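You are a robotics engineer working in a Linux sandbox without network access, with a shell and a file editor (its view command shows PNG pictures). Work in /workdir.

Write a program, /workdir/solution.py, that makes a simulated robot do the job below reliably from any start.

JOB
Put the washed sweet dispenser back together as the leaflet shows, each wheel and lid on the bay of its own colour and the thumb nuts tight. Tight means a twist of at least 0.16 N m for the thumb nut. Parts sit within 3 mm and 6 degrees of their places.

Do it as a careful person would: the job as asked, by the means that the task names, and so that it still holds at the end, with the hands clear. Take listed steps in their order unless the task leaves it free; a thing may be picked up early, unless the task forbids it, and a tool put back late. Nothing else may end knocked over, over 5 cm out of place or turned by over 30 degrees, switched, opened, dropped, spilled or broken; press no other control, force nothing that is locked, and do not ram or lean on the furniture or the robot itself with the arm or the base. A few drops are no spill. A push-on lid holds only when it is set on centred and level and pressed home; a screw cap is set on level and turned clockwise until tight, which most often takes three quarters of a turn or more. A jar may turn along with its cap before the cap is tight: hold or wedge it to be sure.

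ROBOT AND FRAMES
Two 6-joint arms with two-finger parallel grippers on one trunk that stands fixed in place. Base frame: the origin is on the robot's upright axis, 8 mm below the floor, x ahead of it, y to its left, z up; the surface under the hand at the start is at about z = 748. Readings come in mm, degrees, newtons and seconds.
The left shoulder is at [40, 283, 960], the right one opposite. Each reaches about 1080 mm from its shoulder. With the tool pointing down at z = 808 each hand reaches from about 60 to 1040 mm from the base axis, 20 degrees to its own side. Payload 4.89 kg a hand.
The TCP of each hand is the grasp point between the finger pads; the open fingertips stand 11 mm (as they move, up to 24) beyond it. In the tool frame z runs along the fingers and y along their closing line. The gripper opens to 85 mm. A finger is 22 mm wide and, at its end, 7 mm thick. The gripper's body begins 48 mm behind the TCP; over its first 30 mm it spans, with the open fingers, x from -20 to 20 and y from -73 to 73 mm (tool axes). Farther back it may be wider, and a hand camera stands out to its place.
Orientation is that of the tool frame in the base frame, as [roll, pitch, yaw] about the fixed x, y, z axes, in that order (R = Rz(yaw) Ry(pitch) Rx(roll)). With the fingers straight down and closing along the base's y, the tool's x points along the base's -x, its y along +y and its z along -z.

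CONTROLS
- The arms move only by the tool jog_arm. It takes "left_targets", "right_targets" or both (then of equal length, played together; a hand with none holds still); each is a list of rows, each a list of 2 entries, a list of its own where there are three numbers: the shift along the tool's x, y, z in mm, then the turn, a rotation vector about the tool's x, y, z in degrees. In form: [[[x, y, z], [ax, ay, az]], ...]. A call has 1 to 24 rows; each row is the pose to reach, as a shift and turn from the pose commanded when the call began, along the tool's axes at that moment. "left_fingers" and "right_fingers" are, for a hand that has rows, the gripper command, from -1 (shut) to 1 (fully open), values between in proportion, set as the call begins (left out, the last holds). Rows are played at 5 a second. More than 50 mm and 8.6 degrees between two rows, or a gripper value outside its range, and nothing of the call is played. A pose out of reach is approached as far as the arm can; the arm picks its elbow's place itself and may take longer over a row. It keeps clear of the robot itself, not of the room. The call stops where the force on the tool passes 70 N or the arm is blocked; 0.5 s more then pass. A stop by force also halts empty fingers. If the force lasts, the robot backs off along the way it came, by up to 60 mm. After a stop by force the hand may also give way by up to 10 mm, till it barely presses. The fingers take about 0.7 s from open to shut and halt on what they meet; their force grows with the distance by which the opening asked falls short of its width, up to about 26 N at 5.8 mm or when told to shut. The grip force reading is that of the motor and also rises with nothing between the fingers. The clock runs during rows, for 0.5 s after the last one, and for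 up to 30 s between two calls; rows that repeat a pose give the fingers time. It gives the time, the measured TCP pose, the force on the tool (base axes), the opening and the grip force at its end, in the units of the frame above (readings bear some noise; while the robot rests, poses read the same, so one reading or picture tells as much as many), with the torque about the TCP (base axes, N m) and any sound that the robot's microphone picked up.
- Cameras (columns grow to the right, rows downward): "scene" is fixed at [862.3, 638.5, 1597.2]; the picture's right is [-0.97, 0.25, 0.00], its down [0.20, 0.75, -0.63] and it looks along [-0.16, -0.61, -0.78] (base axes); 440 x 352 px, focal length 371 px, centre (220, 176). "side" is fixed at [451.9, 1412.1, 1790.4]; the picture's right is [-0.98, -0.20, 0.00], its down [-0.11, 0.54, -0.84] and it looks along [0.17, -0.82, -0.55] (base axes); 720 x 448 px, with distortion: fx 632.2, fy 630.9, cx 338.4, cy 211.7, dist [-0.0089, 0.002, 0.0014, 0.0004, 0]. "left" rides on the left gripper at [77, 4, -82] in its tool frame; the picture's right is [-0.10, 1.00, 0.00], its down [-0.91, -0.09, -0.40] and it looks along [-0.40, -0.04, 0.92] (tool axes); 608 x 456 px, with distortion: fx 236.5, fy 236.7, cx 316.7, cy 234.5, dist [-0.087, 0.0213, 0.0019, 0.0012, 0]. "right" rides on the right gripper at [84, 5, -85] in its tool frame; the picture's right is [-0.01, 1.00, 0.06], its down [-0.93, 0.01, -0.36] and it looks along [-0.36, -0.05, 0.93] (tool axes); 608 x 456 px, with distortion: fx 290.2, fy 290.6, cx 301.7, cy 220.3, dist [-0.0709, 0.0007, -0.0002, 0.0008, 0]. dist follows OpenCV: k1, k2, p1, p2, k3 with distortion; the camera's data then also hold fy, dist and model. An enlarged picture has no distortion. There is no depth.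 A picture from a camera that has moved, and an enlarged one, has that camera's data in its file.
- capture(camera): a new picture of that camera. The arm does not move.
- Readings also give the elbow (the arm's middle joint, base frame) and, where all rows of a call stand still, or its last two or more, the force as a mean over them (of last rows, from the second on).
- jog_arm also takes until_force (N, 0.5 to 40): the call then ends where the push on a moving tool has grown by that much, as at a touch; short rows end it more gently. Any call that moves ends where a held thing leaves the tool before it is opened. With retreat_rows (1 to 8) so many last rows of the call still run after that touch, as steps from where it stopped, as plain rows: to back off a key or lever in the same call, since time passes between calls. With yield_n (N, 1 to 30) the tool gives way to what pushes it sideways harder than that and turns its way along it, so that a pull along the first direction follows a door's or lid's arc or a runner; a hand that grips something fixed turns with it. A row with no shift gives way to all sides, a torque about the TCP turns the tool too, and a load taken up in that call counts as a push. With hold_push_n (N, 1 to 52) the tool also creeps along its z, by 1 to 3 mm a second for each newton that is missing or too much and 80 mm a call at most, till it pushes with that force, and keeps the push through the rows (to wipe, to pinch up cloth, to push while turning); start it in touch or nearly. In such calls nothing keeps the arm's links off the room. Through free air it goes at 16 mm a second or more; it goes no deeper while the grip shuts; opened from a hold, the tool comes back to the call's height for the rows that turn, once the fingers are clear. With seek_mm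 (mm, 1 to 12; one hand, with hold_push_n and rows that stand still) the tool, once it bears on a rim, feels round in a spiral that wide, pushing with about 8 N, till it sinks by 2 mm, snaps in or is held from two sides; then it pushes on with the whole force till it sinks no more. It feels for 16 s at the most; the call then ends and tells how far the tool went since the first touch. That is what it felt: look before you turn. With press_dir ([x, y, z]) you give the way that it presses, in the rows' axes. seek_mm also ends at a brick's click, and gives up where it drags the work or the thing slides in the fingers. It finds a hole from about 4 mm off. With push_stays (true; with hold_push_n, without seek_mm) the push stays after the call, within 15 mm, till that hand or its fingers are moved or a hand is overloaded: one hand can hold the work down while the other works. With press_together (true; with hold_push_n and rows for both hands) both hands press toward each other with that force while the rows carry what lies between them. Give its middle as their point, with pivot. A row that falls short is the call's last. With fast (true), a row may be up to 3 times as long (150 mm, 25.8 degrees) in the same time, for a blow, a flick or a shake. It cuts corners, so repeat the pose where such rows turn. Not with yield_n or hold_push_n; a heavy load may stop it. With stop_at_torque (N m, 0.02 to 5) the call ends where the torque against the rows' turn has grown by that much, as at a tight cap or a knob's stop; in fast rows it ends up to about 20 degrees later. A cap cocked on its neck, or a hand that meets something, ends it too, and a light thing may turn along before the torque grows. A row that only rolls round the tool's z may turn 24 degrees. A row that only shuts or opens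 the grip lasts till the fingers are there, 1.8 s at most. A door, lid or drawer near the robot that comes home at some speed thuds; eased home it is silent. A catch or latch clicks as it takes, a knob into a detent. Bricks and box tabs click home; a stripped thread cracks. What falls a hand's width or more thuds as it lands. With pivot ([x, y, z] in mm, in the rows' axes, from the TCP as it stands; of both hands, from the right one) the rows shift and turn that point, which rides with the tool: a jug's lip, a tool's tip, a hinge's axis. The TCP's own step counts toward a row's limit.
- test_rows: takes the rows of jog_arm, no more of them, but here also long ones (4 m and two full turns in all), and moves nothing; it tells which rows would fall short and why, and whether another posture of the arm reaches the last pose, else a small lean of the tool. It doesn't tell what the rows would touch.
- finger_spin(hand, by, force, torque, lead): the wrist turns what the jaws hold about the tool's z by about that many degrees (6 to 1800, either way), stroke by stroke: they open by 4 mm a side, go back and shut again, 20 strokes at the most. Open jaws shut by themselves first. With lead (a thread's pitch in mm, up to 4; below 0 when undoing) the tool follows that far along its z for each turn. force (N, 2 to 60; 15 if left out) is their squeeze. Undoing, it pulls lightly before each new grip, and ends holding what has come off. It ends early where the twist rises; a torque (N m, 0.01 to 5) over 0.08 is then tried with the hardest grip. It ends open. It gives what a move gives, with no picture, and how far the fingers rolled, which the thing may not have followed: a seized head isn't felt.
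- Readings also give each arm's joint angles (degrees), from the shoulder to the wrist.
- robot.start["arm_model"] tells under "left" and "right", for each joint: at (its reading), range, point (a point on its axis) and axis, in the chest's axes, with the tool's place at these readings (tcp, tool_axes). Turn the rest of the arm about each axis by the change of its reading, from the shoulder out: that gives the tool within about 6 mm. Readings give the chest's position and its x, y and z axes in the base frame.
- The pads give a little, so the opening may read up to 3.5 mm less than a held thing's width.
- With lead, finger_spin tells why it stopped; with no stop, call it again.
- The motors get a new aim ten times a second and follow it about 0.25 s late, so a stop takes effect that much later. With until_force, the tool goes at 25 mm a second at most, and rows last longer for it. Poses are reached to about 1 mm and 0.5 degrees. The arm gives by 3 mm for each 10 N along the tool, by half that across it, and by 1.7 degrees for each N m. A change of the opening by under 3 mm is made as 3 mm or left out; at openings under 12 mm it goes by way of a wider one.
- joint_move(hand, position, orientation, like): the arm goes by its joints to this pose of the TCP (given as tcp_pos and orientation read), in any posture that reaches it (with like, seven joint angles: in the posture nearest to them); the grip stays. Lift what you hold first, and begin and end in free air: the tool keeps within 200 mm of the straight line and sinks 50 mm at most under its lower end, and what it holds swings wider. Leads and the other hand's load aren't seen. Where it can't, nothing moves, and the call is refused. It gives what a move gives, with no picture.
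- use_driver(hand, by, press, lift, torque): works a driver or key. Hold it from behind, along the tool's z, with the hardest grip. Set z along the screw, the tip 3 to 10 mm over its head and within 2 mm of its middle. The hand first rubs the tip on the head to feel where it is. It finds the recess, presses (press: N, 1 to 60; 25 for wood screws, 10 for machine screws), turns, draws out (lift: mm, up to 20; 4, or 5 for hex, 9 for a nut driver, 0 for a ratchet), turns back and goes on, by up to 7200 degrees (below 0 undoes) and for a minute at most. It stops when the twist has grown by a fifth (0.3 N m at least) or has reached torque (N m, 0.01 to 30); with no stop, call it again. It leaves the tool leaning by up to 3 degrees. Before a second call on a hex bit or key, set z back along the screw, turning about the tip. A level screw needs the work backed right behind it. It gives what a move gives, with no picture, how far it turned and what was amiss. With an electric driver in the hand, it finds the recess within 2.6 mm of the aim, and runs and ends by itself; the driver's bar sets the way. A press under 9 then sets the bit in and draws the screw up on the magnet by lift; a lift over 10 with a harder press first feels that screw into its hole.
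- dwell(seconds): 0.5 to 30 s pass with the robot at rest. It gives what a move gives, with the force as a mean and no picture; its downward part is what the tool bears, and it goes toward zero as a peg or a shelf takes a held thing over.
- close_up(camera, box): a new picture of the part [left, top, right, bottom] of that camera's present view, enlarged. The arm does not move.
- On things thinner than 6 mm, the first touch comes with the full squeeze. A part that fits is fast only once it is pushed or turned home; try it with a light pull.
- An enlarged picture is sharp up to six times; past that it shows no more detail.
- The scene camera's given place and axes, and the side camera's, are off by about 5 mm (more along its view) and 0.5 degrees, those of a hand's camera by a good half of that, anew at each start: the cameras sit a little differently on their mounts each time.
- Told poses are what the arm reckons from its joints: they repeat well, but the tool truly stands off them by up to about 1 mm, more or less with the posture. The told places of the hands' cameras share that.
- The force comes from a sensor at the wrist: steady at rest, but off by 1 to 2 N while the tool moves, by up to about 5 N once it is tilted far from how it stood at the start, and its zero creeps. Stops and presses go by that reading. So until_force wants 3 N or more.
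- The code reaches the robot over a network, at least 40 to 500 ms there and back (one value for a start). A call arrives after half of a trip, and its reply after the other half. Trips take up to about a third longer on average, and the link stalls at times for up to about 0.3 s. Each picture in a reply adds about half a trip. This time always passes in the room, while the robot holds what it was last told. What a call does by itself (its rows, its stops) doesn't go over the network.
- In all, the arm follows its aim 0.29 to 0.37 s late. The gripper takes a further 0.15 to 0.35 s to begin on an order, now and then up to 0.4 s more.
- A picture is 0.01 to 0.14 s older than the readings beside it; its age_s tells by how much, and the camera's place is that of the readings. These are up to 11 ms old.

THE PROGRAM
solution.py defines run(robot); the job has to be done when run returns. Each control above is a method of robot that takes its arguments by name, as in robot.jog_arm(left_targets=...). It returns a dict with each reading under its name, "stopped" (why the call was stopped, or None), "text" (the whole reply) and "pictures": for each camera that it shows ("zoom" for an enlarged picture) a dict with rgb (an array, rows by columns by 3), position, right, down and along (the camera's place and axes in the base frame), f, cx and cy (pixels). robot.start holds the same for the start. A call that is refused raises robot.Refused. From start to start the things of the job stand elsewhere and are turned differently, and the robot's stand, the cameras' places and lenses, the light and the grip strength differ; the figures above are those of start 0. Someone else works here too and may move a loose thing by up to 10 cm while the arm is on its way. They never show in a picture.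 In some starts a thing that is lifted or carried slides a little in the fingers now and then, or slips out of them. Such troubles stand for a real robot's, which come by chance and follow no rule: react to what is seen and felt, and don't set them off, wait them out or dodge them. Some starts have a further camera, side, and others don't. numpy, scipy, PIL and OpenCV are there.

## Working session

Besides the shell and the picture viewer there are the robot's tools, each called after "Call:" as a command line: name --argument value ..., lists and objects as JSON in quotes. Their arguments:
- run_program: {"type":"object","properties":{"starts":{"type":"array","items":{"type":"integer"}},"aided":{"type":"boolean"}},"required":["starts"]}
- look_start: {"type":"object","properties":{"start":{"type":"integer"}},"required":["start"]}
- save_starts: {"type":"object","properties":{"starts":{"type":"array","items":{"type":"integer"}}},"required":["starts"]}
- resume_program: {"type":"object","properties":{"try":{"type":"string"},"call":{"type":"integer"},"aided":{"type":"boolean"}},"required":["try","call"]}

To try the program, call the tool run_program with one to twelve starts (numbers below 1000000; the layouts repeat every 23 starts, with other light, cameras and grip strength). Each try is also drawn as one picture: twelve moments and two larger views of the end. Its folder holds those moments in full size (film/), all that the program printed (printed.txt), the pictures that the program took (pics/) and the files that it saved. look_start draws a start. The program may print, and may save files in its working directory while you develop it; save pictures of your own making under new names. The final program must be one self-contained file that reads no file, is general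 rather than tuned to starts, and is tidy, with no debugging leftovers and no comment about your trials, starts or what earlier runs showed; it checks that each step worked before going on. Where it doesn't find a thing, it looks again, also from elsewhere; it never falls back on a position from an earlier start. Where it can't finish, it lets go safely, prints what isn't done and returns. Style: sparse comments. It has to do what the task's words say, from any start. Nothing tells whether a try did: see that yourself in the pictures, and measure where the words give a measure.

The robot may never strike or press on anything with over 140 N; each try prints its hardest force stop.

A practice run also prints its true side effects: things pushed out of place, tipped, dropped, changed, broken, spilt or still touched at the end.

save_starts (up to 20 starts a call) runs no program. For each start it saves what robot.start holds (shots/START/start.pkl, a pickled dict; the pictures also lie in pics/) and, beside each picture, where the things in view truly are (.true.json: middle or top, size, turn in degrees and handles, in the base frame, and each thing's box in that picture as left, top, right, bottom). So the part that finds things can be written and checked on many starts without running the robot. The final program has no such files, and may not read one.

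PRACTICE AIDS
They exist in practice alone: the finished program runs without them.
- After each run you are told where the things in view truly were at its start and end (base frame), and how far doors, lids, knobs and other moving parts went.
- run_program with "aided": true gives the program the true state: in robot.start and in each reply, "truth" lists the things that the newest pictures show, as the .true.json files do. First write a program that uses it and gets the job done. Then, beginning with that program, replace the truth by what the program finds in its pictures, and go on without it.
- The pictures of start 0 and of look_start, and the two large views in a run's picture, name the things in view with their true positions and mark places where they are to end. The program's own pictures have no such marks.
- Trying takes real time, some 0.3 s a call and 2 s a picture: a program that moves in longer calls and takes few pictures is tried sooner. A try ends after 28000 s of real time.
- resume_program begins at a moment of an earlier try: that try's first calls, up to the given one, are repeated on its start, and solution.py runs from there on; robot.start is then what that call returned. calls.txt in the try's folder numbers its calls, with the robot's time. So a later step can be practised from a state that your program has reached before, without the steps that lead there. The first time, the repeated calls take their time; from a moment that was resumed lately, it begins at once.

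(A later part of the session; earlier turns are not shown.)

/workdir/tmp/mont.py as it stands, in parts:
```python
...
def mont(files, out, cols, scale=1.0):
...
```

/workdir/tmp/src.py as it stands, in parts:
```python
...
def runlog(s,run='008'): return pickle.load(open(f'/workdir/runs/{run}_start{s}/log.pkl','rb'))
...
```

```bash
cd /workdir && for f in tmp/src.py tmp/fake.py tmp/t_plan.py tmp/x_survey.py tmp/x_phys.py tmp/t.py tmp/t2.py tmp/mont.py tmp/t_room.py; do echo "### $f"; cat $f; done; ls -la runs/*/ | head -150; ls shots shots/0 shots/0/pics pics
```

```text
### tmp/src.py
import sys,pickle,json,time,glob; sys.path.insert(0,'/workdir/tmp')
_files=sorted(glob.glob('/workdir/src/[a-z]_*.py'))
open('/workdir/tmp/whole.py','w').write(''.join(open(f).read() for f in _files))
from whole import *
from mont import mont
np.set_printoptions(suppress=True,linewidth=200,precision=2)
def draw(view,uv,col=(255,0,255),im=None,k=1):
    if im is None: im=cv2.resize(view.rgb[...,::-1],None,fx=k,fy=k,interpolation=cv2.INTER_CUBIC)
    for p in np.reshape(uv,(-1,2)):
        if abs(p).max()<5000: cv2.circle(im,tuple((((p+.5)*k-.5)*8).round().astype(int).tolist()),8,col,-1,cv2.LINE_AA,3)
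    return im
NAMES={'catch cup':'cup','spout':'spout','portion wheel':'wheel','hopper':'hopper','hopper lid':'lid','thumb nut':'nut'}
def truth(s):
    T={}
    for f in glob.glob(f'/workdir/shots/{s%23}/pics/*.true.json'):
        for t in json.load(open(f))['things']: T[(t['name'],tuple(t['centre']))]=t
    out=[]
    for t in T.values():
        k=NAMES[t['name']]; foot=np.array(t['centre'][:2]+t['foot_top_z'][:1]); yaw=t['yaw']
        if k=='spout': yaw+=90; foot=foot-5.5*level(np.array(yaw))
        out.append(Part(k,foot,yaw,score=t['size'][2]))
    return out
def runlog(s,run='008'): return pickle.load(open(f'/workdir/runs/{run}_start{s}/log.pkl','rb'))
S12=[0,1,2,3,4,5,7,9,10,11,13,17]
### tmp/fake.py
# kinematic stand-in for the robot: checks planning and call limits offline
from src import *
class Fake:
    class Refused(Exception): pass
    def __init__(s,start):
        s.start=pickle.load(open(f'/workdir/shots/{start}/start.pkl','rb')); s.r={k:v for k,v in s.start.items() if k!='pictures'}; s.t=0; s.calls=0
    def jog_arm(s,**kw):
        for side in ('left','right'):
            rows=kw.get(side+'_targets')
            if rows is None: continue
            assert len(rows)<=24
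            p=np.array(s.r[side+'_tcp_pos']); R=Rotation.from_euler('xyz',s.r[side+'_orientation'],degrees=True)
            last=(np.zeros(3),Rotation.identity())
            for sh,rv in rows:
                q=Rotation.from_rotvec(rv,degrees=True)
                assert np.linalg.norm(sh-last[0])<=50 and np.degrees((last[1].inv()*q).magnitude())<=8.6,(sh,rv,last)
                last=(np.array(sh),q)
            s.r[side+'_tcp_pos']=p+R.apply(last[0]); s.r[side+'_orientation']=(R*last[1]).as_euler('xyz',degrees=True)
            if side+'_fingers' in kw: s.r[side+'_width']=(kw[side+'_fingers']+1)*42.5
            s.t+=len(rows)/5+0.8; s.calls+=1
        return dict(s.r)
    def close_up(s,camera,box):
        return dict(pictures=dict(zoom=dict(s.start['pictures'][camera])))
### tmp/t_plan.py
from fake import *
import whole
whole.print=lambda *a:None
def setup(s):
    r=Fake(s); b=Bench(r); T=truth(s); tz=np.mean([p.foot[2] for p in T]); hs=np.mean([p.score for p in T if p.kind=='hopper'])/90
    cal=pickle.load(open('tmp/cal.pkl','rb'))
    if (s,'right') in cal:
        b.base=Frame(*cal[s,'right'][0])
    else:
        # fix the rough frame's height along the scene camera's ray
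        o=r.start['pictures']['scene']['position']; d=b.base.origin+15*UP-o
        b.base=Frame(o+d*(tz+15-o[2])/d[2]-15*UP,b.base.yaw,hs)
    b.mat.origin[2]=b.leaflet.origin[2]=tz
    for a in b.arms: a.base=b.base
    b.parts=T; b.surveyed=True
    for k in ('wheel','lid'):
        for p,c in zip([p for p in T if p.kind==k],COLOURS): p.colour=c
    return r,b
if __name__=='__main__':
  for s in map(int,sys.argv[1:] or range(20)):
    r,b=setup(s); t=time.time(); out=[]
    for k in STEPS:
        for n in range(9):
            bays=[i for i in range(3) if not any(p.kind==k and p.bay==i for p in b.parts)]
            if not bays or not any(p.kind==k and p.bay is None for p in b.parts): break
            try: m=next_move(b,k,bays)
            except Trouble as e: out.append('FAIL-'+k); break
            b.busy=m.arm; m.part.foot,m.part.yaw,m.part.bay=m.goal.foot,m.goal.yaw,m.goal.bay
            out.append(f"{k[0]}{'*' if m.goal.bay is None else m.goal.bay}{m.arm.side[0].upper()}{m.tilt:.0f}:{m.cost:.0f}")
    print(s,round(time.time()-t),' '.join(out),flush=True)
### tmp/x_survey.py
import pickle, time
def run(robot):
    b = Bench(robot); log = {}
    try:
        for arm in b.arms:
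            arm.line(np.r_[arm.position[:2], max(arm.position[2], 1080), arm.pose[3:]])
        order = sorted(b.arms, key=lambda a: np.linalg.norm(a.model.shoulder[:2] - b.mat.origin[:2]))
        for arm in order:
            t = time.process_time()
            b.take_turn(arm)
            log[arm.side] = dict(cal=[(v.picture, v.hidden) for v in b.calibration_views], base=(arm.base.origin, arm.base.yaw, arm.base.scale), slip=arm.slip)
            if arm is order[0]:
                log['survey'] = (arm.side, [(v.picture, v.hidden) for v in b.survey(arm) if v is not None])
            pads = []
            for w in (85, 30):
                arm.fingers(w); arm.play([arm.pose] * 2)
                pads.append((arm.position, arm.axes, arm.width, arm.zoom(arm.position + arm.axes @ [0, 0, -5], 48).picture))
            arm.fingers(85)
            log[arm.side]['pads'] = pads
            print('cpu', time.process_time() - t)
    except Trouble as e:
        print('trouble', e)
    finally:
        log['room'] = [(f.origin, f.yaw, f.scale) for f in (b.base, b.mat, b.leaflet)]
        pickle.dump(log, open('log.pkl', 'wb'))
### tmp/x_phys.py
import pickle, time
NAMES={'catch cup':'cup','spout':'spout','portion wheel':'wheel','hopper':'hopper','hopper lid':'lid','thumb nut':'nut'}
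def true_parts(reply):
    out=[]
    for t in reply['truth']['things'] if isinstance(reply['truth'],dict) else reply['truth']:
        k=NAMES[t['name']]; foot=np.array(list(t['centre'][:2])+list(t['foot_top_z'][:1]),float); yaw=t['yaw']
        if k=='spout': yaw+=90; foot=foot-5.5*level(np.array(yaw))
        out.append(Part(k,foot,yaw))
    return out
def say(tag,arm,goal): print('  ',tag,(arm.position-goal[:3]).round(1),'F',arm.force.round(1),'T',arm.torque.round(2),'w',arm.width,(arm.stopped or '')[:40])
def carry(b,m,shots):
    arm,part,goal=m.arm,m.part,m.goal; s=b.base.scale; kind=KINDS[part.kind]; w=kind.width*s
    b.take_turn(arm)
    pose=grip_poses(part,s,[m.grip],[m.tilt])[0]
    b.travel(arm,raised(pose,HOVER),opening=w+PICK_PLAY); arm.settle(raised(pose,HOVER))
    v=arm.zoom(part.foot+kind.height*s/2*UP,55); shots.append(('hover',part.kind,v.picture,v.hidden,arm.slip,part.foot,part.yaw,s))
    arm.line(pose,10,rest=1,until_force=6); say('down',arm,pose)
    arm.fingers(0); arm.play([arm.pose]*2); say('grip',arm,pose)
    offset=arm.axes.T@(part.foot-arm.position)
    arm.line(raised(pose,HOVER),15)
    ring=np.c_[kind.radius*s*0.7*level(np.arange(0,360,45.))+0.3*kind.radius*s*UP,np.full(8,0.3*kind.radius*s)]
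    ring[:,:3]=ring[:,:3]@arm.axes+offset; arm.load=ring
    seat=np.r_[0,0,0,goal.yaw+m.grip,m.tilt]; seat[:3]=goal.foot-tool_axes(seat)@offset
    top=raised(seat,rise_over(goal,s)); part.foot=part.foot-1000*UP
    b.travel(arm,top,without=part); arm.settle(top); say('top',arm,top)
    v=arm.zoom(arm.position+arm.axes@offset+kind.height*s*0.7*UP,48); shots.append(('held',part.kind,v.picture,v.hidden,arm.slip,arm.position+arm.axes@offset,goal.yaw,s,arm.position,arm.axes))
    if part.kind=='nut': return arm,seat,top
    arm.line(raised(seat,-4),10,until_force=7); say('seat',arm,seat)
    arm.play([arm.pose]*2); say('rest',arm,seat)
    arm.fingers(w+RELEASE_PLAY); arm.load=np.zeros((0,4))
    arm.line(top,20); say('up',arm,top)
    part.foot,part.yaw,part.bay=goal.foot,goal.yaw,goal.bay
def run(robot):
    b = Bench(robot); shots=[]
    try:
        for arm in b.arms:
            arm.line(np.r_[arm.position[:2], max(arm.position[2], 1080), arm.pose[3:]])
        order = sorted(b.arms, key=lambda a: np.linalg.norm(a.model.shoulder[:2] - b.mat.origin[:2]))
        b.take_turn(order[0]); b.mat.origin[2]=b.leaflet.origin[2]=b.table
        b.arms=[order[0],order[1]]
        b.parts=true_parts(robot.start); b.surveyed=True
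        for k in STEPS:
            p=[p for p in b.parts if p.kind==k]
            for n in range(2):
                m=next_move(b,k,[1]); print(k,m.arm.side,m.grip,m.tilt,round(m.cost,1),m.goal.bay)
                r=carry(b,m,shots)
                if m.goal.bay is not None: break
        arm,seat,top=r
        arm.line(raised(seat,-4),5,until_force=4); say('nut on',arm,seat)
        arm.play([arm.pose]*3); say('rest',arm,seat)
        v=arm.zoom(arm.position+arm.axes[:,2]*20,40)
        pickle.dump((seat,top,arm.side),open('nut.pkl','wb')); print(seat.tolist())
    except Trouble as e:
        print('trouble', e)
    finally:
        pickle.dump(shots, open('log.pkl', 'wb'))
### tmp/t.py
from src import *
import whole
out={}
for s in S12:
    L=runlog(s); T=truth(s); tz=np.mean([p.foot[2] for p in T]); hs=np.mean([p.score for p in T if p.kind=='hopper'])/90
    for side in ('right','left'):
        V=[View(p,hidden=h) for p,h in L[side]['cal']]
        sc,b0,col=max((find_rings(v,745.) for v in V[1::2]),key=lambda f:f[0])
        b,slip,sh=calibrate(V,b0,col); out[s,side]=((b.origin,b.yaw,b.scale),slip)
        print(s,side,round(sh,2),b.origin-[0,0,tz],round(b.yaw,2),round(b.scale/hs,4),slip)
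pickle.dump(out,open('tmp/cal.pkl','wb'))
ims=[]
for s in S12[:4]:
    L=runlog(s)
    for side in ('right','left'):
        p,R,w,pic=L[side]['pads'][1]; v=View(pic,out[s,side][1]); tip=fingertip(w)
        im=None
        for sg in (-1,1):
            E=np.concatenate([polygon([[11,sg*w/2,tip],[11,sg*(w/2+7),tip],[11,sg*(w/2+7),tip-37.5],[11,sg*w/2,tip-37.5]],2),polygon([[11,sg*w/2,tip],[-11,sg*w/2,tip],[-11,sg*w/2,tip-37.5],[11,sg*w/2,tip-37.5]],2,False)],1)
            v.rgb=(255*(pic['rgb']/255.)**.6).astype('u1'); im=draw(v,v.project(p+E[0]@R.T),im=im)
        ims.append(im[60:400,110:500])
mont(ims,'tmp/a.png',4,1.2)
### tmp/t2.py
from src import *
ims=[]
for s in (3,7):
    for sh in runlog(s,'009'):
        tag,kind,pic,hid,slip,foot,yaw,sc=sh[:8]
        v=View(pic,slip,hid if tag=='hover' else None)
        if s==3 and kind=='nut' and tag=='held': continue
        best=None
        for dy in (np.arange(0,120,10.) if kind=='wheel' else np.arange(0,36,6.) if kind=='nut' else [0]):
            ax=turned(yaw+dy); E=sc*part_edges(kind,(v.origin-foot)@ax/sc,2.); q=edge_support(v,foot+E[0]@ax.T,E[1]@ax.T,3)[0]
            if best is None or q>best[0]: best=(q,ax,dy)
        F=np.eye(6)[[0,1,2,5]] if tag=='hover' else np.r_[np.eye(6)[[0,1,2,5]],[np.r_[0,0,0,sh[9][:,1]]]]
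        f,ax,share=fit_part([v],kind,sc,foot,best[1],F,(10,6,3,2))
        print(s,tag,kind,round(best[0],2),best[2],f-foot,Rotation.from_matrix(ax@best[1].T).as_rotvec(degrees=True),round(share,2))
        E=sc*part_edges(kind,(v.origin-f)@ax/sc,2.); v.rgb=(255*(v.rgb/255.)**.6).astype('u1')
        ims.append(draw(v,v.project(f+E[0]@ax.T)))
mont(ims[:12],'tmp/a.png',4,0.8)
### tmp/mont.py
import cv2, numpy as np, sys
def mont(files, out, cols, scale=1.0):
    ims=[cv2.imread(f) if isinstance(f,str) else f for f in files]
    ims=[cv2.resize(i,None,fx=scale,fy=scale,interpolation=cv2.INTER_CUBIC if scale>1 else cv2.INTER_AREA) for i in ims]
    h=max(i.shape[0] for i in ims); w=max(i.shape[1] for i in ims)
    rows=(len(ims)+cols-1)//cols
    M=np.zeros((rows*h,cols*w,3),np.uint8)
    for k,i in enumerate(ims):
        r,c=divmod(k,cols); M[r*h:r*h+i.shape[0],c*w:c*w+i.shape[1]]=i
    cv2.imwrite(out,M)
if __name__=='__main__':
    mont(sys.argv[4:],sys.argv[1],int(sys.argv[2]),float(sys.argv[3]))
### tmp/t_room.py
import sys,pickle,json,time,glob; sys.path.insert(0,'tmp')
exec(''.join(open(f).read() for f in ['src/a_geometry.py','src/b_views.py']))
from mont import mont
ims=[]; out={}
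for s in sorted(int(d.split('/')[1]) for d in glob.glob('shots/*')):
    st=pickle.load(open(f'shots/{s}/start.pkl','rb')); t0=time.time()
    V=[View(p) for c,p in st['pictures'].items() if c!='side']
    res=[find_rings(v,745.) for v in V]
    sc,base,col=max(res,key=lambda r:r[0])
    base,col=face_front(V,base,col)
    mat=find_mat(V,base); lf=find_leaflet(V,mat)
    print(s,np.round([r[0] for r in res],2),base.origin,round(wrap(base.yaw)),col,'base in mat',mat.local(base.origin).round()[:2],round(base.yaw-mat.yaw),'leaf',mat.local(lf.origin).round()[:2],round(lf.yaw-mat.yaw),round(time.time()-t0,1))
    out[s]=[(f.origin,f.yaw,f.scale) for f in (base,mat,lf)]
    v=View(st['pictures']['side']); im=v.rgb[...,::-1].copy()
    def poly(P,c): cv2.polylines(im,[v.project(P).round().astype('i4')],True,c,2)
    poly(mat.at([[-300,-360,0],[300,-360,0],[300,360,0],[-300,360,0]]),(0,0,255))
    poly(lf.at([[0,-200,0],[0,200,0],[120,200,256],[120,-200,256]]),(255,0,255))
    ims.append(im)
pickle.dump(out,open('tmp/rooms.pkl','wb'))
mont(ims[:20],'tmp/a.png',5,0.5)
runs/002_start0/:
total 964
drwxr-xr-x  3 agent agent   4096 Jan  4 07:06 .
drwxr-xr-x 24 agent agent   4096 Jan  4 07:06 ..
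-rw-r--r--  1 agent agent     67 Jan  1  1970 calls.txt
-rw-r--r--  1 agent agent 961328 Jan  1  1970 film.png
drwxr-xr-x  2 agent agent   4096 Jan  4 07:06 pics
-rw-r--r--  1 agent agent   3750 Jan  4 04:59 printed.txt
-rw-r--r--  1 agent agent    536 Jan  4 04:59 solution.py

runs/003_start0/:
total 1212
drwxr-xr-x  2 agent agent    4096 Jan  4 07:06 .
drwxr-xr-x 24 agent agent    4096 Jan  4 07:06 ..
-rw-r--r--  1 agent agent     802 Jan  1  1970 calls.txt
-rw-r--r--  1 agent agent 1214107 Jan  1  1970 film.png
-rw-r--r--  1 agent agent     309 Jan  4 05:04 printed.txt
-rw-r--r--  1 agent agent    5541 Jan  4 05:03 solution.py

runs/004_start0/:
total 1468
drwxr-xr-x  2 agent agent    4096 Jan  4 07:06 .
drwxr-xr-x 24 agent agent    4096 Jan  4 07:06 ..
-rw-r--r--  1 agent agent    3055 Jan  1  1970 calls.txt
-rw-r--r--  1 agent agent 1477133 Jan  1  1970 film.png
-rw-r--r--  1 agent agent    2380 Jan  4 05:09 printed.txt
-rw-r--r--  1 agent agent    5822 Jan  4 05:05 solution.py

runs/006_start2/:
total 1024
drwxr-xr-x  2 agent agent    4096 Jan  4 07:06 .
drwxr-xr-x 24 agent agent    4096 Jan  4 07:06 ..
-rw-r--r--  1 agent agent      65 Jan  1  1970 calls.txt
-rw-r--r--  1 agent agent 1022997 Jan  1  1970 film.png
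-rw-r--r--  1 agent agent     849 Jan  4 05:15 printed.txt
-rw-r--r--  1 agent agent    6140 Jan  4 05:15 solution.py

runs/007_start2/:
total 18480
drwxr-xr-x  2 agent agent     4096 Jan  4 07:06 .
drwxr-xr-x 24 agent agent     4096 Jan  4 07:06 ..
-rw-r--r--  1 agent agent     1142 Jan  1  1970 calls.txt
-rw-r--r--  1 agent agent  1494732 Jan  1  1970 film.png
-rw-r--r--  1 agent agent 17401189 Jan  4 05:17 log.pkl
-rw-r--r--  1 agent agent      629 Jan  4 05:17 printed.txt
-rw-r--r--  1 agent agent     6125 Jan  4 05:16 solution.py

runs/008_start0/:
total 24180
drwxr-xr-x  2 agent agent     4096 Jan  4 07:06 .
drwxr-xr-x 24 agent agent     4096 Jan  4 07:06 ..
-rw-r--r--  1 agent agent     1022 Jan  1  1970 calls.txt
-rw-r--r--  1 agent agent  1498896 Jan  1  1970 film.png
-rw-r--r--  1 agent agent 23197034 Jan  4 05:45 log.pkl
-rw-r--r--  1 agent agent      402 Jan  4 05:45 printed.txt
-rw-r--r--  1 agent agent    41402 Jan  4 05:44 solution.py

runs/008_start1/:
total 24108
drwxr-xr-x  2 agent agent     4096 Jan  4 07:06 .
drwxr-xr-x 24 agent agent     4096 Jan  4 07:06 ..
-rw-r--r--  1 agent agent     1022 Jan  1  1970 calls.txt
-rw-r--r--  1 agent agent  1421318 Jan  1  1970 film.png
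-rw-r--r--  1 agent agent 23197034 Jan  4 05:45 log.pkl
-rw-r--r--  1 agent agent      416 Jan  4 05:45 printed.txt
-rw-r--r--  1 agent agent    41402 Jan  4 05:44 solution.py

runs/008_start10/:
total 24084
drwxr-xr-x  2 agent agent     4096 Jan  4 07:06 .
drwxr-xr-x 24 agent agent     4096 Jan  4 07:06 ..
-rw-r--r--  1 agent agent     1027 Jan  1  1970 calls.txt
-rw-r--r--  1 agent agent  1400281 Jan  1  1970 film.png
-rw-r--r--  1 agent agent 23197034 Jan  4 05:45 log.pkl
-rw-r--r--  1 agent agent      409 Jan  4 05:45 printed.txt
-rw-r--r--  1 agent agent    41402 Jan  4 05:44 solution.py

runs/008_start11/:
total 24224
drwxr-xr-x  2 agent agent     4096 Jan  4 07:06 .
drwxr-xr-x 24 agent agent     4096 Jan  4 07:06 ..
-rw-r--r--  1 agent agent     1032 Jan  1  1970 calls.txt
-rw-r--r--  1 agent agent  1543258 Jan  1  1970 film.png
-rw-r--r--  1 agent agent 23197034 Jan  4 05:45 log.pkl
-rw-r--r--  1 agent agent      405 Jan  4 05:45 printed.txt
-rw-r--r--  1 agent agent    41402 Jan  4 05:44 solution.py

runs/008_start13/:
total 24128
drwxr-xr-x  2 agent agent     4096 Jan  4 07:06 .
drwxr-xr-x 24 agent agent     4096 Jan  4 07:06 ..
-rw-r--r--  1 agent agent     1013 Jan  1  1970 calls.txt
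-rw-r--r--  1 agent agent  1442337 Jan  1  1970 film.png
-rw-r--r--  1 agent agent 23197034 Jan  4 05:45 log.pkl
-rw-r--r--  1 agent agent      404 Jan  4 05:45 printed.txt
-rw-r--r--  1 agent agent    41402 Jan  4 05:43 solution.py

runs/008_start17/:
total 24152
drwxr-xr-x  2 agent agent     4096 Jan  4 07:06 .
drwxr-xr-x 24 agent agent     4096 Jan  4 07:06 ..
-rw-r--r--  1 agent agent     1025 Jan  1  1970 calls.txt
-rw-r--r--  1 agent agent  1467202 Jan  1  1970 film.png
-rw-r--r--  1 agent agent 23197034 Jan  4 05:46 log.pkl
-rw-r--r--  1 agent agent      410 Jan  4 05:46 printed.txt
-rw-r--r--  1 agent agent    41402 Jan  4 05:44 solution.py

runs/008_start2/:
total 24196
drwxr-xr-x  2 agent agent     4096 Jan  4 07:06 .
drwxr-xr-x 24 agent agent     4096 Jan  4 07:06 ..
-rw-r--r--  1 agent agent     1027 Jan  1  1970 calls.txt
-rw-r--r--  1 agent agent  1515030 Jan  1  1970 film.png
-rw-r--r--  1 agent agent 23197034 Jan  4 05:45 log.pkl
-rw-r--r--  1 agent agent      410 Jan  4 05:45 printed.txt
-rw-r--r--  1 agent agent    41402 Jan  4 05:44 solution.py

runs/008_start3/:
total 24224
drwxr-xr-x  2 agent agent     4096 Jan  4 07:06 .
drwxr-xr-x 24 agent agent     4096 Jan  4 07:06 ..
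-rw-r--r--  1 agent agent     1066 Jan  1  1970 calls.txt
-rw-r--r--  1 agent agent  1542235 Jan  1  1970 film.png
-rw-r--r--  1 agent agent 23197034 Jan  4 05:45 log.pkl
-rw-r--r--  1 agent agent      416 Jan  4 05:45 printed.txt
-rw-r--r--  1 agent agent    41402 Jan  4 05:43 solution.py

runs/008_start4/:
total 24172
drwxr-xr-x  2 agent agent     4096 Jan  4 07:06 .
drwxr-xr-x 24 agent agent     4096 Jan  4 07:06 ..
-rw-r--r--  1 agent agent     1011 Jan  1  1970 calls.txt
-rw-r--r--  1 agent agent  1489146 Jan  1  1970 film.png
-rw-r--r--  1 agent agent 23197034 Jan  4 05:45 log.pkl
-rw-r--r--  1 agent agent      412 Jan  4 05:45 printed.txt
-rw-r--r--  1 agent agent    41402 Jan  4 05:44 solution.py

runs/008_start5/:
total 24148
drwxr-xr-x  2 agent agent     4096 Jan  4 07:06 .
drwxr-xr-x 24 agent agent     4096 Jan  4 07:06 ..
-rw-r--r--  1 agent agent     1025 Jan  1  1970 calls.txt
-rw-r--r--  1 agent agent  1465436 Jan  1  1970 film.png
-rw-r--r--  1 agent agent 23197034 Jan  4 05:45 log.pkl
-rw-r--r--  1 agent agent      409 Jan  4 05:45 printed.txt
-rw-r--r--  1 agent agent    41402 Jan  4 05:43 solution.py

runs/008_start7/:
total 24204
drwxr-xr-x  2 agent agent     4096 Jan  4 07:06 .
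pics:

shots:
0
1
10
11
12
13
14
15
16
17
18
19
2
23
24
27
28
3
34
4
46
5
50
57
6
7
8
9

shots/0:
pics
start.pkl

shots/0/pics:
000_left.json
000_left.png
000_left.true.json
000_right.json
000_right.png
000_right.true.json
000_scene.json
000_scene.png
000_scene.true.json
000_side.json
000_side.png
000_side.true.json
```

View /workdir/runs/009_start7/film.png

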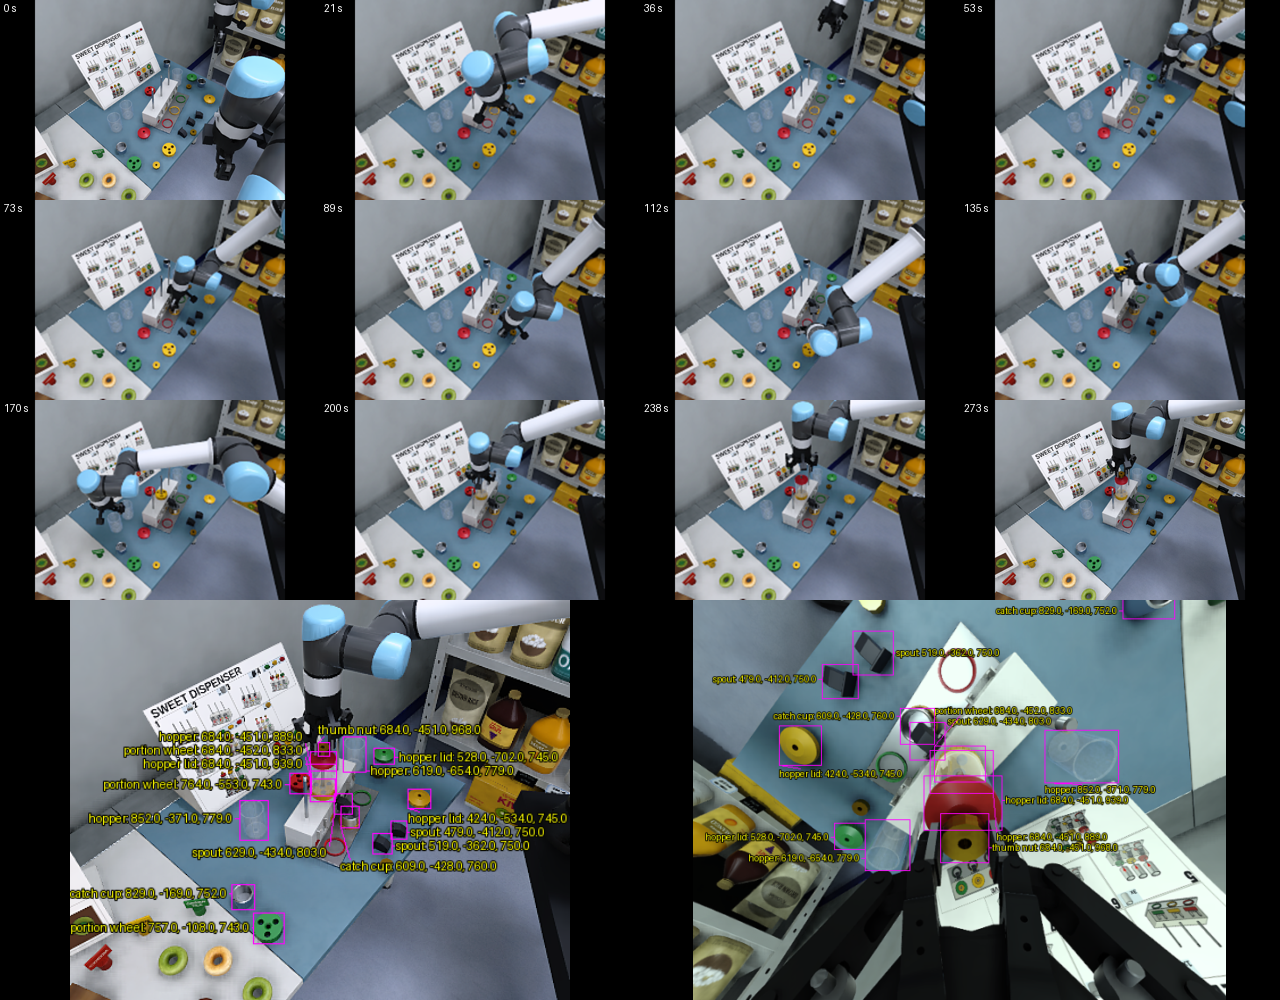

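```bash
cd /workdir && ls -la runs/002_start0/pics runs/009_* runs/01*; cat runs/009_start7/printed.txt; cat runs/011_start7/printed.txt | cut -c1-600; nproc; free -g; df -h . | tail -1; python3 -c "
import json;d=json.load(open('shots/0/pics/000_scene.true.json'));print(json.dumps(d)[:1800])"
```

```text
runs/002_start0/pics:
total 1404
drwxr-xr-x 2 agent agent   4096 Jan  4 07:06 .
drwxr-xr-x 3 agent agent   4096 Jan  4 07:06 ..
-rw-r--r-- 1 agent agent 542958 Jan  1  1970 001_zoom.png
-rw-r--r-- 1 agent agent 535940 Jan  1  1970 002_zoom.png
-rw-r--r-- 1 agent agent 345326 Jan  1  1970 003_zoom.png

runs/009_start3:
total 14516
drwxr-xr-x  2 agent agent     4096 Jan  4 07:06 .
drwxr-xr-x 24 agent agent     4096 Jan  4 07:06 ..
-rw-r--r--  1 agent agent     2236 Jan  1  1970 calls.txt
-rw-r--r--  1 agent agent  1530079 Jan  1  1970 film.png
-rw-r--r--  1 agent agent 13256626 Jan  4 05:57 log.pkl
-rw-r--r--  1 agent agent      268 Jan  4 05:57 nut.pkl
-rw-r--r--  1 agent agent     3140 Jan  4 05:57 printed.txt
-rw-r--r--  1 agent agent    49627 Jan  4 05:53 solution.py

runs/009_start7:
total 14500
drwxr-xr-x  2 agent agent     4096 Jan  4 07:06 .
drwxr-xr-x 24 agent agent     4096 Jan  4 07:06 ..
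-rw-r--r--  1 agent agent     2224 Jan  1  1970 calls.txt
-rw-r--r--  1 agent agent  1515100 Jan  1  1970 film.png
-rw-r--r--  1 agent agent 13256626 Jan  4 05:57 log.pkl
-rw-r--r--  1 agent agent      268 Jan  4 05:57 nut.pkl
-rw-r--r--  1 agent agent     3170 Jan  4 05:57 printed.txt
-rw-r--r--  1 agent agent    49627 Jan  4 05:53 solution.py

runs/010_start3:
total 1456
drwxr-xr-x  2 agent agent    4096 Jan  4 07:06 .
drwxr-xr-x 24 agent agent    4096 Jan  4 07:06 ..
-rw-r--r--  1 agent agent    2155 Jan  1  1970 calls.txt
-rw-r--r--  1 agent agent 1464934 Jan  1  1970 film.png
-rw-r--r--  1 agent agent     727 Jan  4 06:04 printed.txt
-rw-r--r--  1 agent agent    5402 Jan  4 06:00 solution.py

runs/011_start7:
total 1496
drwxr-xr-x  2 agent agent    4096 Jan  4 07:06 .
drwxr-xr-x 24 agent agent    4096 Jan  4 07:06 ..
-rw-r--r--  1 agent agent    2338 Jan  1  1970 calls.txt
-rw-r--r--  1 agent agent 1504699 Jan  1  1970 film.png
-rw-r--r--  1 agent agent    1096 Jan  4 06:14 printed.txt
-rw-r--r--  1 agent agent    5402 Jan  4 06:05 solution.py

runs/012_start3:
total 1456
drwxr-xr-x  2 agent agent    4096 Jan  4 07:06 .
drwxr-xr-x 24 agent agent    4096 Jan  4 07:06 ..
-rw-r--r--  1 agent agent    2275 Jan  1  1970 calls.txt
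-rw-r--r--  1 agent agent 1462629 Jan  1  1970 film.png
-rw-r--r--  1 agent agent     348 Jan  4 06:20 printed.txt
-rw-r--r--  1 agent agent    5031 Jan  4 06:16 solution.py
right Frame(origin=array([ 610.09135438, -427.75343549,  732.63289621]), yaw=np.float64(342.4782374292003), scale=np.float64(1.0123805742387773)) [ 0.68  1.38 -7.91  0.44 -0.1  -0.07] 0.82
cup right 36.0 -6.0 0.7 1
   down [-0.1 -0.5  0.2] F [0.5 0.4 0.3] T [-0.06  0.09  0.  ] w 64.1 
   grip [-0.1 -0.6  0.3] F [0.4 1.  0.6] T [-0.14  0.09 -0.01] w 47.9 
   top [ 0.3  0.  -0. ] F [ 0.7 -0.3 -0.6] T [0.02 0.07 0.  ] w 47.9 
   seat [0.6 0.1 5. ] F [ 0.2 -0.2  0.4] T [0.02 0.06 0.01] w 47.9 stopped in row 4 (right hand): the force
   rest [ 0.6 -0.1  5.3] F [ 0.4 -0.4  0.8] T [0.06 0.08 0.01] w 47.9 
   up [0.3 0.7 0.2] F [ 0.4  0.2 -0.2] T [-0.04  0.05 -0.02] w 57.7 
spout right 180.0 -12.0 5.7 1
   down [ 0.3 -0.2 -0.9] F [0.2 0.3 0.8] T [-0.04  0.05  0.  ] w 38.9 
   grip [ 0.3 -0.2 -0.8] F [0.3 0.5 0.9] T [-0.06  0.07 -0.01] w 22.7 
   top [ 0.2  0.2 -0. ] F [ 0.1  0.9 -0.6] T [-0.14  0.   -0.03] w 22.7 
   seat [ 0.1 -0.   3.4] F [ 0.7 -0.3  0.1] T [0.02 0.08 0.02] w 22.7 stopped in row 5 (right hand): the force
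   rest [-0.8  0.1  3.4] F [0.4 0.  0.2] T [0.   0.06 0.  ] w 22.7 
   up [ 0.1  0.3 -0. ] F [0.2 0.2 0. ] T [-0.03  0.04 -0.03] w 32.5 
wheel right 336.0 60.0 11.7 1
   down [-0.   0.1  0.4] F [ 0.  -0.7  0.5] T [0.07 0.11 0.04] w 78.1 
   grip [ 0.1 -0.4  0.1] F [ 0.4 -0.2  0.3] T [ 0.04  0.14 -0.04] w 61.9 
   top [-0.3 -0.4 -0.8] F [ 1.  -0.3  0.6] T [ 0.11  0.24 -0.08] w 61.9 
   seat [ 0.5 -0.6  1.9] F [ 0.6 -0.2  1.3] T [ 0.04  0.12 -0.07] w 61.9 stopped in row 16 (right hand): the forc
   rest [ 0.4 -0.6  2. ] F [ 1.2 -0.3  1.1] T [ 0.03  0.11 -0.07] w 61.9 
   up [-0.1  0.1 -0.2] F [ 1.1 -0.4 -0.1] T [ 0.01  0.14 -0.11] w 72.0 
hopper right 324.0 -18.0 1.5 1
   down [-0.6  0.5 -0.1] F [0.  0.3 0.4] T [-0.05  0.01  0.  ] w 78.1 
   grip [-0.3  0.6  0.9] F [0.8 0.1 3.5] T [-0.06 -0.08 -0.04] w 60.5 
   top [0.2 0.1 0.5] F [ 1.   0.3 -0.6] T [-0.06  0.16 -0.06] w 60.5 
   seat [ 0.2 -0.5  1.3] F [0.8 0.9 1.8] T [-0.17  0.12 -0.03] w 60.5 stopped in row 14 (right hand): the forc
   rest [ 0.2 -0.5  1.4] F [1.  1.  0.4] T [-0.16  0.17 -0.03] w 60.5 
   up [ 0.1 -0.3 -0.6] F [0.6 0.6 0.2] T [-0.1   0.09 -0.04] w 72.0 
lid right 288.0 -6.0 2.2 1
   down [0.1 0.3 0.3] F [0.  0.8 0.6] T [-0.11  0.01  0.  ] w 78.7 
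   grip [-0.1  0.1  0.6] F [0.1 0.5 0. ] T [-0.08  0.01  0.01] w 61.3 
   top [-0.6 -0.2  0.4] F [ 0.3  0.1 -0.8] T [-0.03  0.05 -0.02] w 61.3 
   seat [-0.1 -0.2  1.8] F [0.9 0.4 1. ] T [-0.08  0.07 -0.01] w 61.3 stopped in row 6 (right hand): the force
   rest [-0.  -0.2  2. ] F [0.8 0.7 1. ] T [-0.12  0.09 -0.02] w 61.3 
   up [-0.   0.5 -0.9] F [ 0.   0.4 -0.3] T [-0.07  0.   -0.03] w 73.1 
nut right 36.0 0.0 6.2 1
   down [-1.  -0.3  0.7] F [0.5 0.2 0.4] T [-0.04  0.07  0.01] w 47.3 
   grip [-0.6 -0.3  0.8] F [0.  0.2 2.8] T [-0.06  0.07  0.01] w 31.6 
   top [0.4 0.  0.6] F [ 0.6  0.4 -0.8] T [-0.08  0.07 -0.01] w 31.6 
   nut on [ 0.8  0.1 10.2] F [-0.2  0.6  1. ] T [-0.08 -0.07 -0.04] w 31.6 stopped in row 6 (right hand): the force
   rest [ 0.9  0.1 10.2] F [3.  0.7 0.4] T [ 0.01 -0.19 -0.04] w 31.6 
[683.4512140555946, -451.52298548030626, 976.782173692614, 474.4782374292003, 0.0]
[ 684.3 -451.4  987. ] 31.6
   TEXT time_s: 327.7 | right_tcp_pos: [684.4, -451.2, 984.1] | right_orientation: [-179.4, -0.9, 114.5] | right_contact_force: [-0.6, 0.2, -0.1] | right_mean force: [-0.62, -0.15, -0.18] | right_wrist_torque: [-0.04, -0.08, -0.01] | right_width: 47.3 | right_gripper_force: 0.0 | fingers rolled: 720.0 | strokes: 6
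dz -2.8999999999999773
   TEXT time_s: 385.5 | right_tcp_pos: [684.6, -451.6, 982.1] | right_orientation: [-179.3, -1.0, 115.3] | right_contact_force: [-0.4, 0.6, -0.2] | right_mean force: [-0.54, 0.29, -0.37] | right_wrist_torque: [-0.09, -0.06, 0.0] | right_width: 45.1 | right_gripper_force: 0.0 | fingers rolled: 720.0 | strokes: 6
dz -4.899999999999977
   TEXT time_s: 439.1 | right_tcp_pos: [684.3, -451.3, 980.6] | right_orientation: [-179.3, -1.1, 83.1] | right_contact_force: [-0.6, 0.7, 0.5] | right_mean force: [-0.21, 0.64, 0.18] | right_wrist_torque: [-0.1, -0.08, 0.0] | right_width: 45.1 | right_gripper_force: 0.0 | fingers rolled: 595.0 | strokes: 6 | stopped: the twist at the wrist rose to the torque asked for
dz -6.399999999999977
2
               total        used        free      shared  buff/cache   available
Mem:               3           0           2           0           0           3
Swap:              0           0           0
/dev/vda        252G  1.9G   80G   3% /
{"time_s": 0.0, "things": [{"name": "catch cup", "centre": [637.0, -151.0, 766.0], "size": [48.0, 47.0, 36.0], "yaw": 17.0, "tilt": 0, "foot_top_z": [748.0, 784.0], "box": [217, 129, 233, 147]}, {"name": "spout", "centre": [918.0, -112.0, 765.0], "size": [33.0, 38.0, 34.0], "yaw": 17.0, "tilt": 0, "foot_top_z": [748.0, 782.0], "box": [131, 160, 145, 176]}, {"name": "portion wheel", "centre": [916.0, -313.0, 758.0], "size": [62.0, 62.0, 19.0], "yaw": 168.0, "tilt": 0, "foot_top_z": [748.0, 767.0], "box": [120, 114, 140, 131]}, {"name": "hopper", "centre": [976.0, -8.0, 793.0], "size": [61.0, 61.0, 90.0], "yaw": -56.0, "tilt": 0, "foot_top_z": [748.0, 838.0], "box": [103, 173, 133, 209]}, {"name": "hopper lid", "centre": [630.0, -1.0, 760.0], "size": [62.0, 62.0, 24.0], "yaw": -58.0, "tilt":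 0, "foot_top_z": [748.0, 773.0], "box": [231, 166, 252, 185]}, {"name": "catch cup", "centre": [903.0, 249.0, 766.0], "size": [48.0, 47.0, 36.0], "yaw": 23.0, "tilt": 0, "foot_top_z": [748.0, 784.0], "box": [151, 263, 172, 287]}, {"name": "spout", "centre": [660.0, 170.0, 765.0], "size": [33.0, 38.0, 34.0], "yaw": -165.0, "tilt": 0, "foot_top_z": [748.0, 782.0], "box": [240, 215, 257, 236]}, {"name": "portion wheel", "centre": [847.0, 167.0, 758.0], "size": [62.0, 62.0, 19.0], "yaw": -92.0, "tilt": 0, "foot_top_z": [748.0, 767.0], "box": [166, 230, 192, 255]}, {"name": "hopper", "centre": [911.0, -189.0, 793.0], "size": [61.0, 61.0, 90.0], "yaw": 139.0, "tilt": 0, "foot_top_z": [748.0, 838.0], "box": [121, 123, 147, 158]}, {"name": "hopper lid", "centre": [779.0, -233.0, 760.0], "size": [62.0, 62.0, 24.0], "yaw": -115.0, "tilt": 0, "foot_top_z": [748.0, 773.0], "box": [167, 123, 185, 136]}, {"name": "catch cup", "centre": [651.0, 91.0, 766.0], "size": [48.0, 47.0, 36.0], "yaw": 9.0, "
```

```bash
cd /workdir && python3 tmp/mont.py tmp/a.png 2 1.3 runs/002_start0/pics/001_zoom.png runs/002_start0/pics/002_zoom.png runs/002_start0/pics/003_zoom.png; python3 -c "
import pickle
L=pickle.load(open('runs/007_start2/log.pkl','rb')); print(type(L),len(L)); print([ (type(x), x.keys() if hasattr(x,'keys') else len(x)) for x in (L if isinstance(L,list) else L.values())][:5])"
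```

```text
<class 'list'> 21
[(<class 'tuple'>, 4), (<class 'tuple'>, 4), (<class 'tuple'>, 4), (<class 'tuple'>, 4), (<class 'tuple'>, 4)]
```

View /workdir/tmp/a.png

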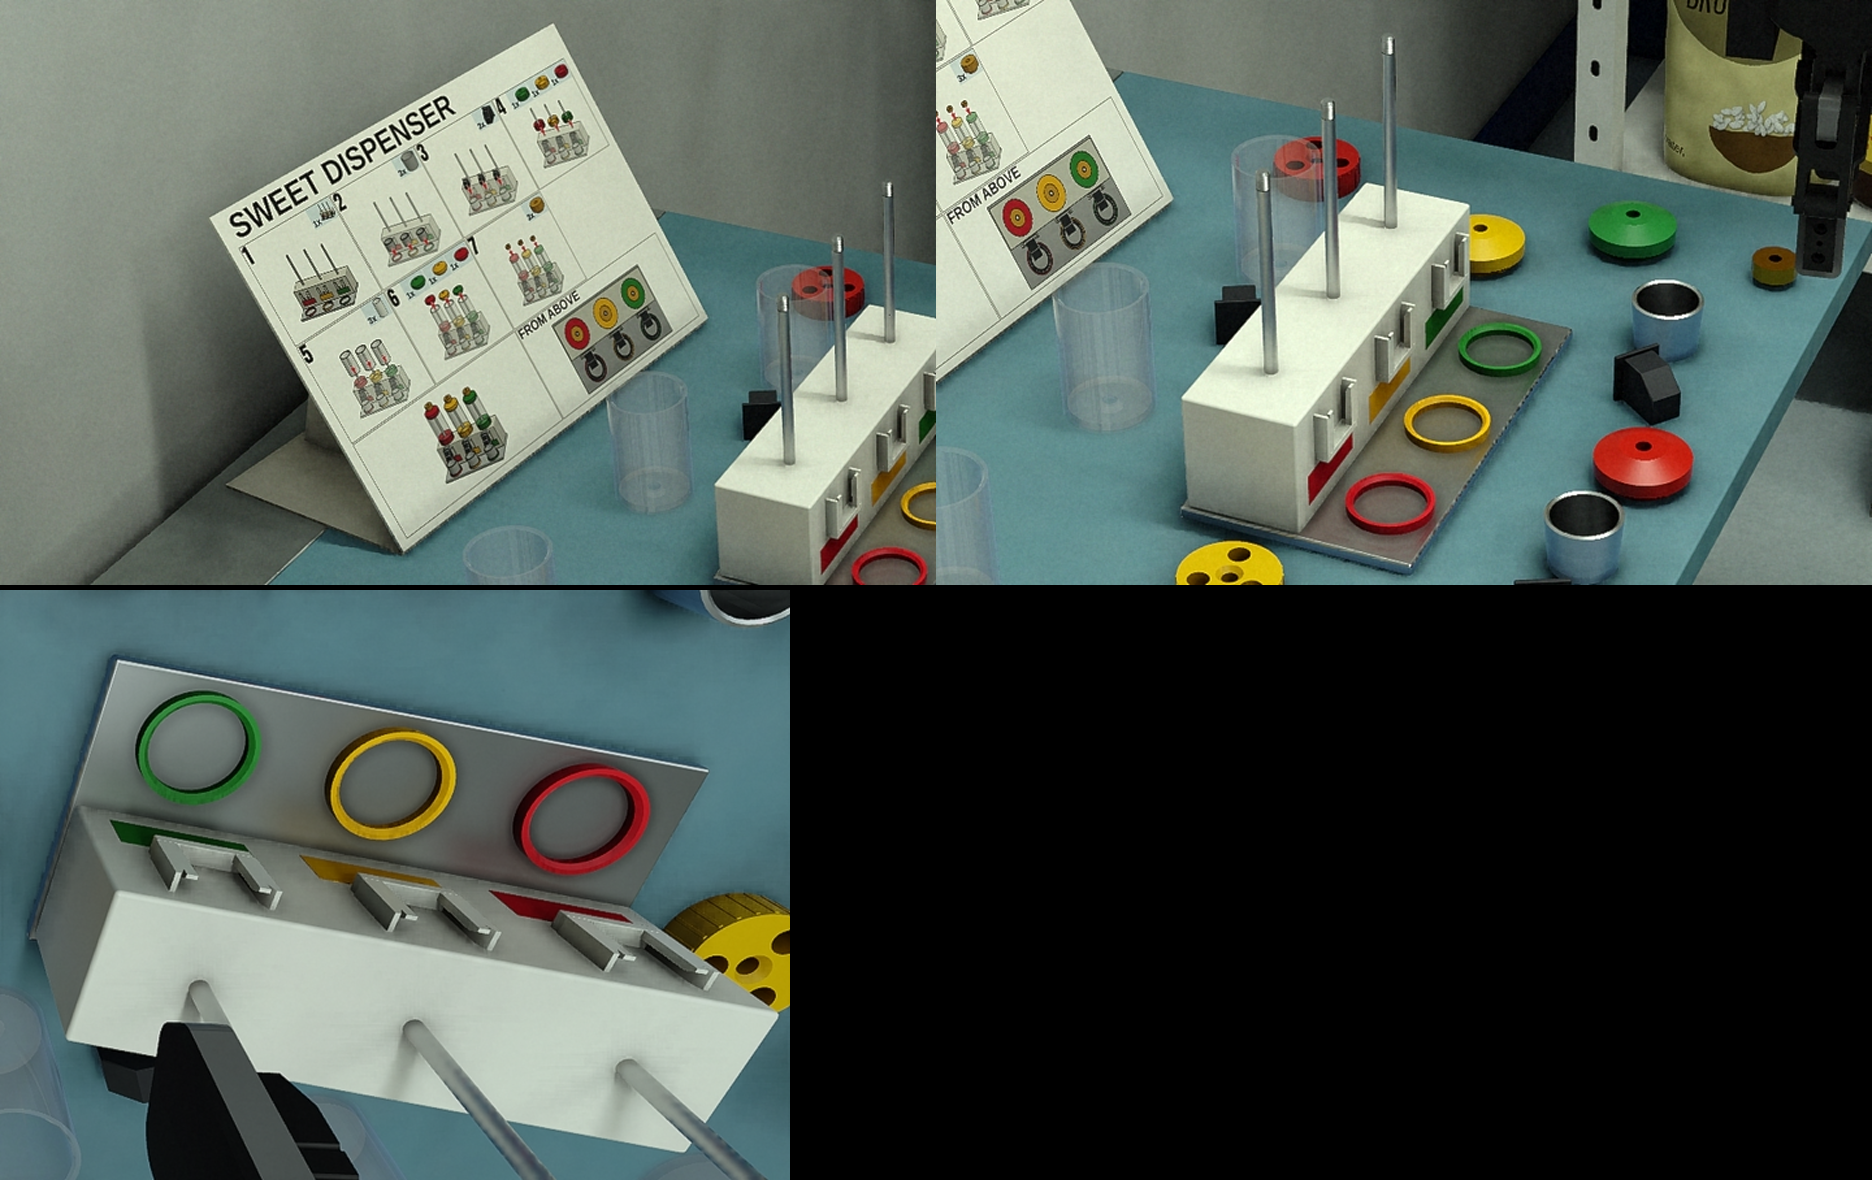

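```bash
cd /workdir && cat > tmp/t3.py <<'E'
from src import *
# crops of parts from calibration + survey views
cal=pickle.load(open('tmp/cal.pkl','rb'))
s=int(sys.argv[1]); L=runlog(s); side,sv=L['survey']
ims=[p['rgb'][...,::-1] for p,h in sv]
mont(ims,'tmp/a.png',3,1.0)
E
python3 tmp/t3.py 5
```

```text
(no output)
```

View /workdir/tmp/a.png

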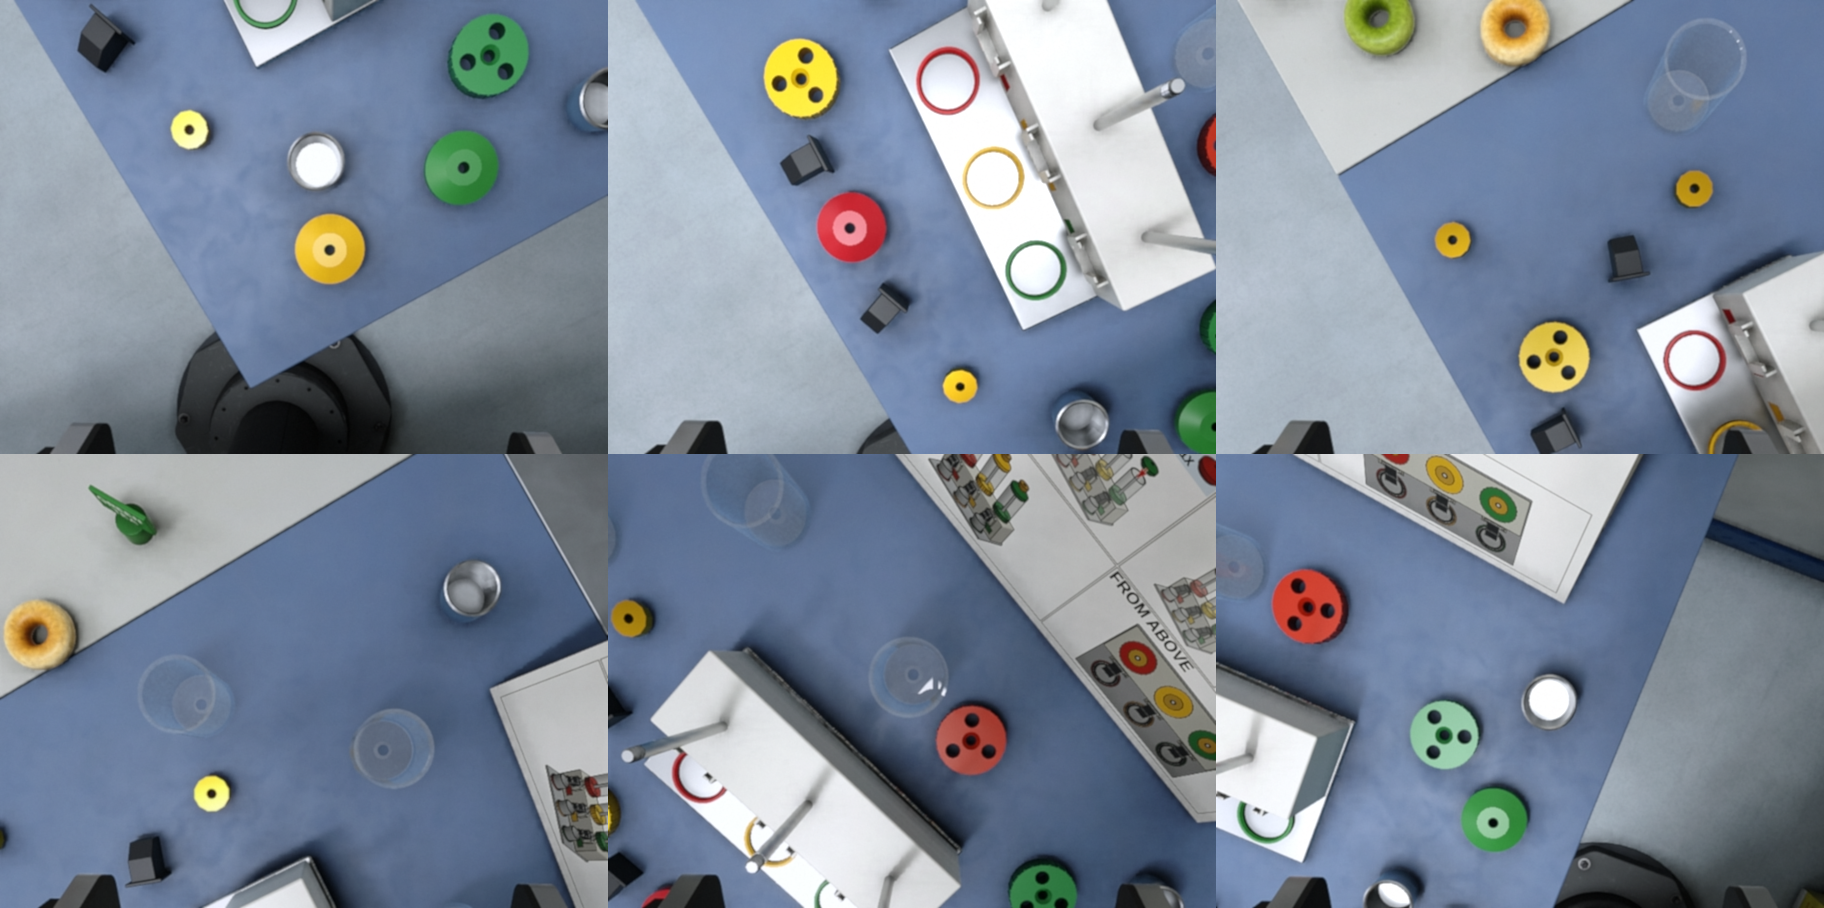

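```bash
cd /workdir && cat > tmp/t4.py <<'E'
from src import *
ims=[]
for s in (3,7):
    for sh in runlog(s,'009'):
        tag,kind,pic=sh[:3]
        if (s==7) or kind in('spout','cup') : ims.append((255*(pic['rgb'][...,::-1]/255.)**.6).astype('u1'))
mont(ims[:16],'tmp/a.png',4,0.8)
E
python3 tmp/t4.py
```

```text
(no output)
```

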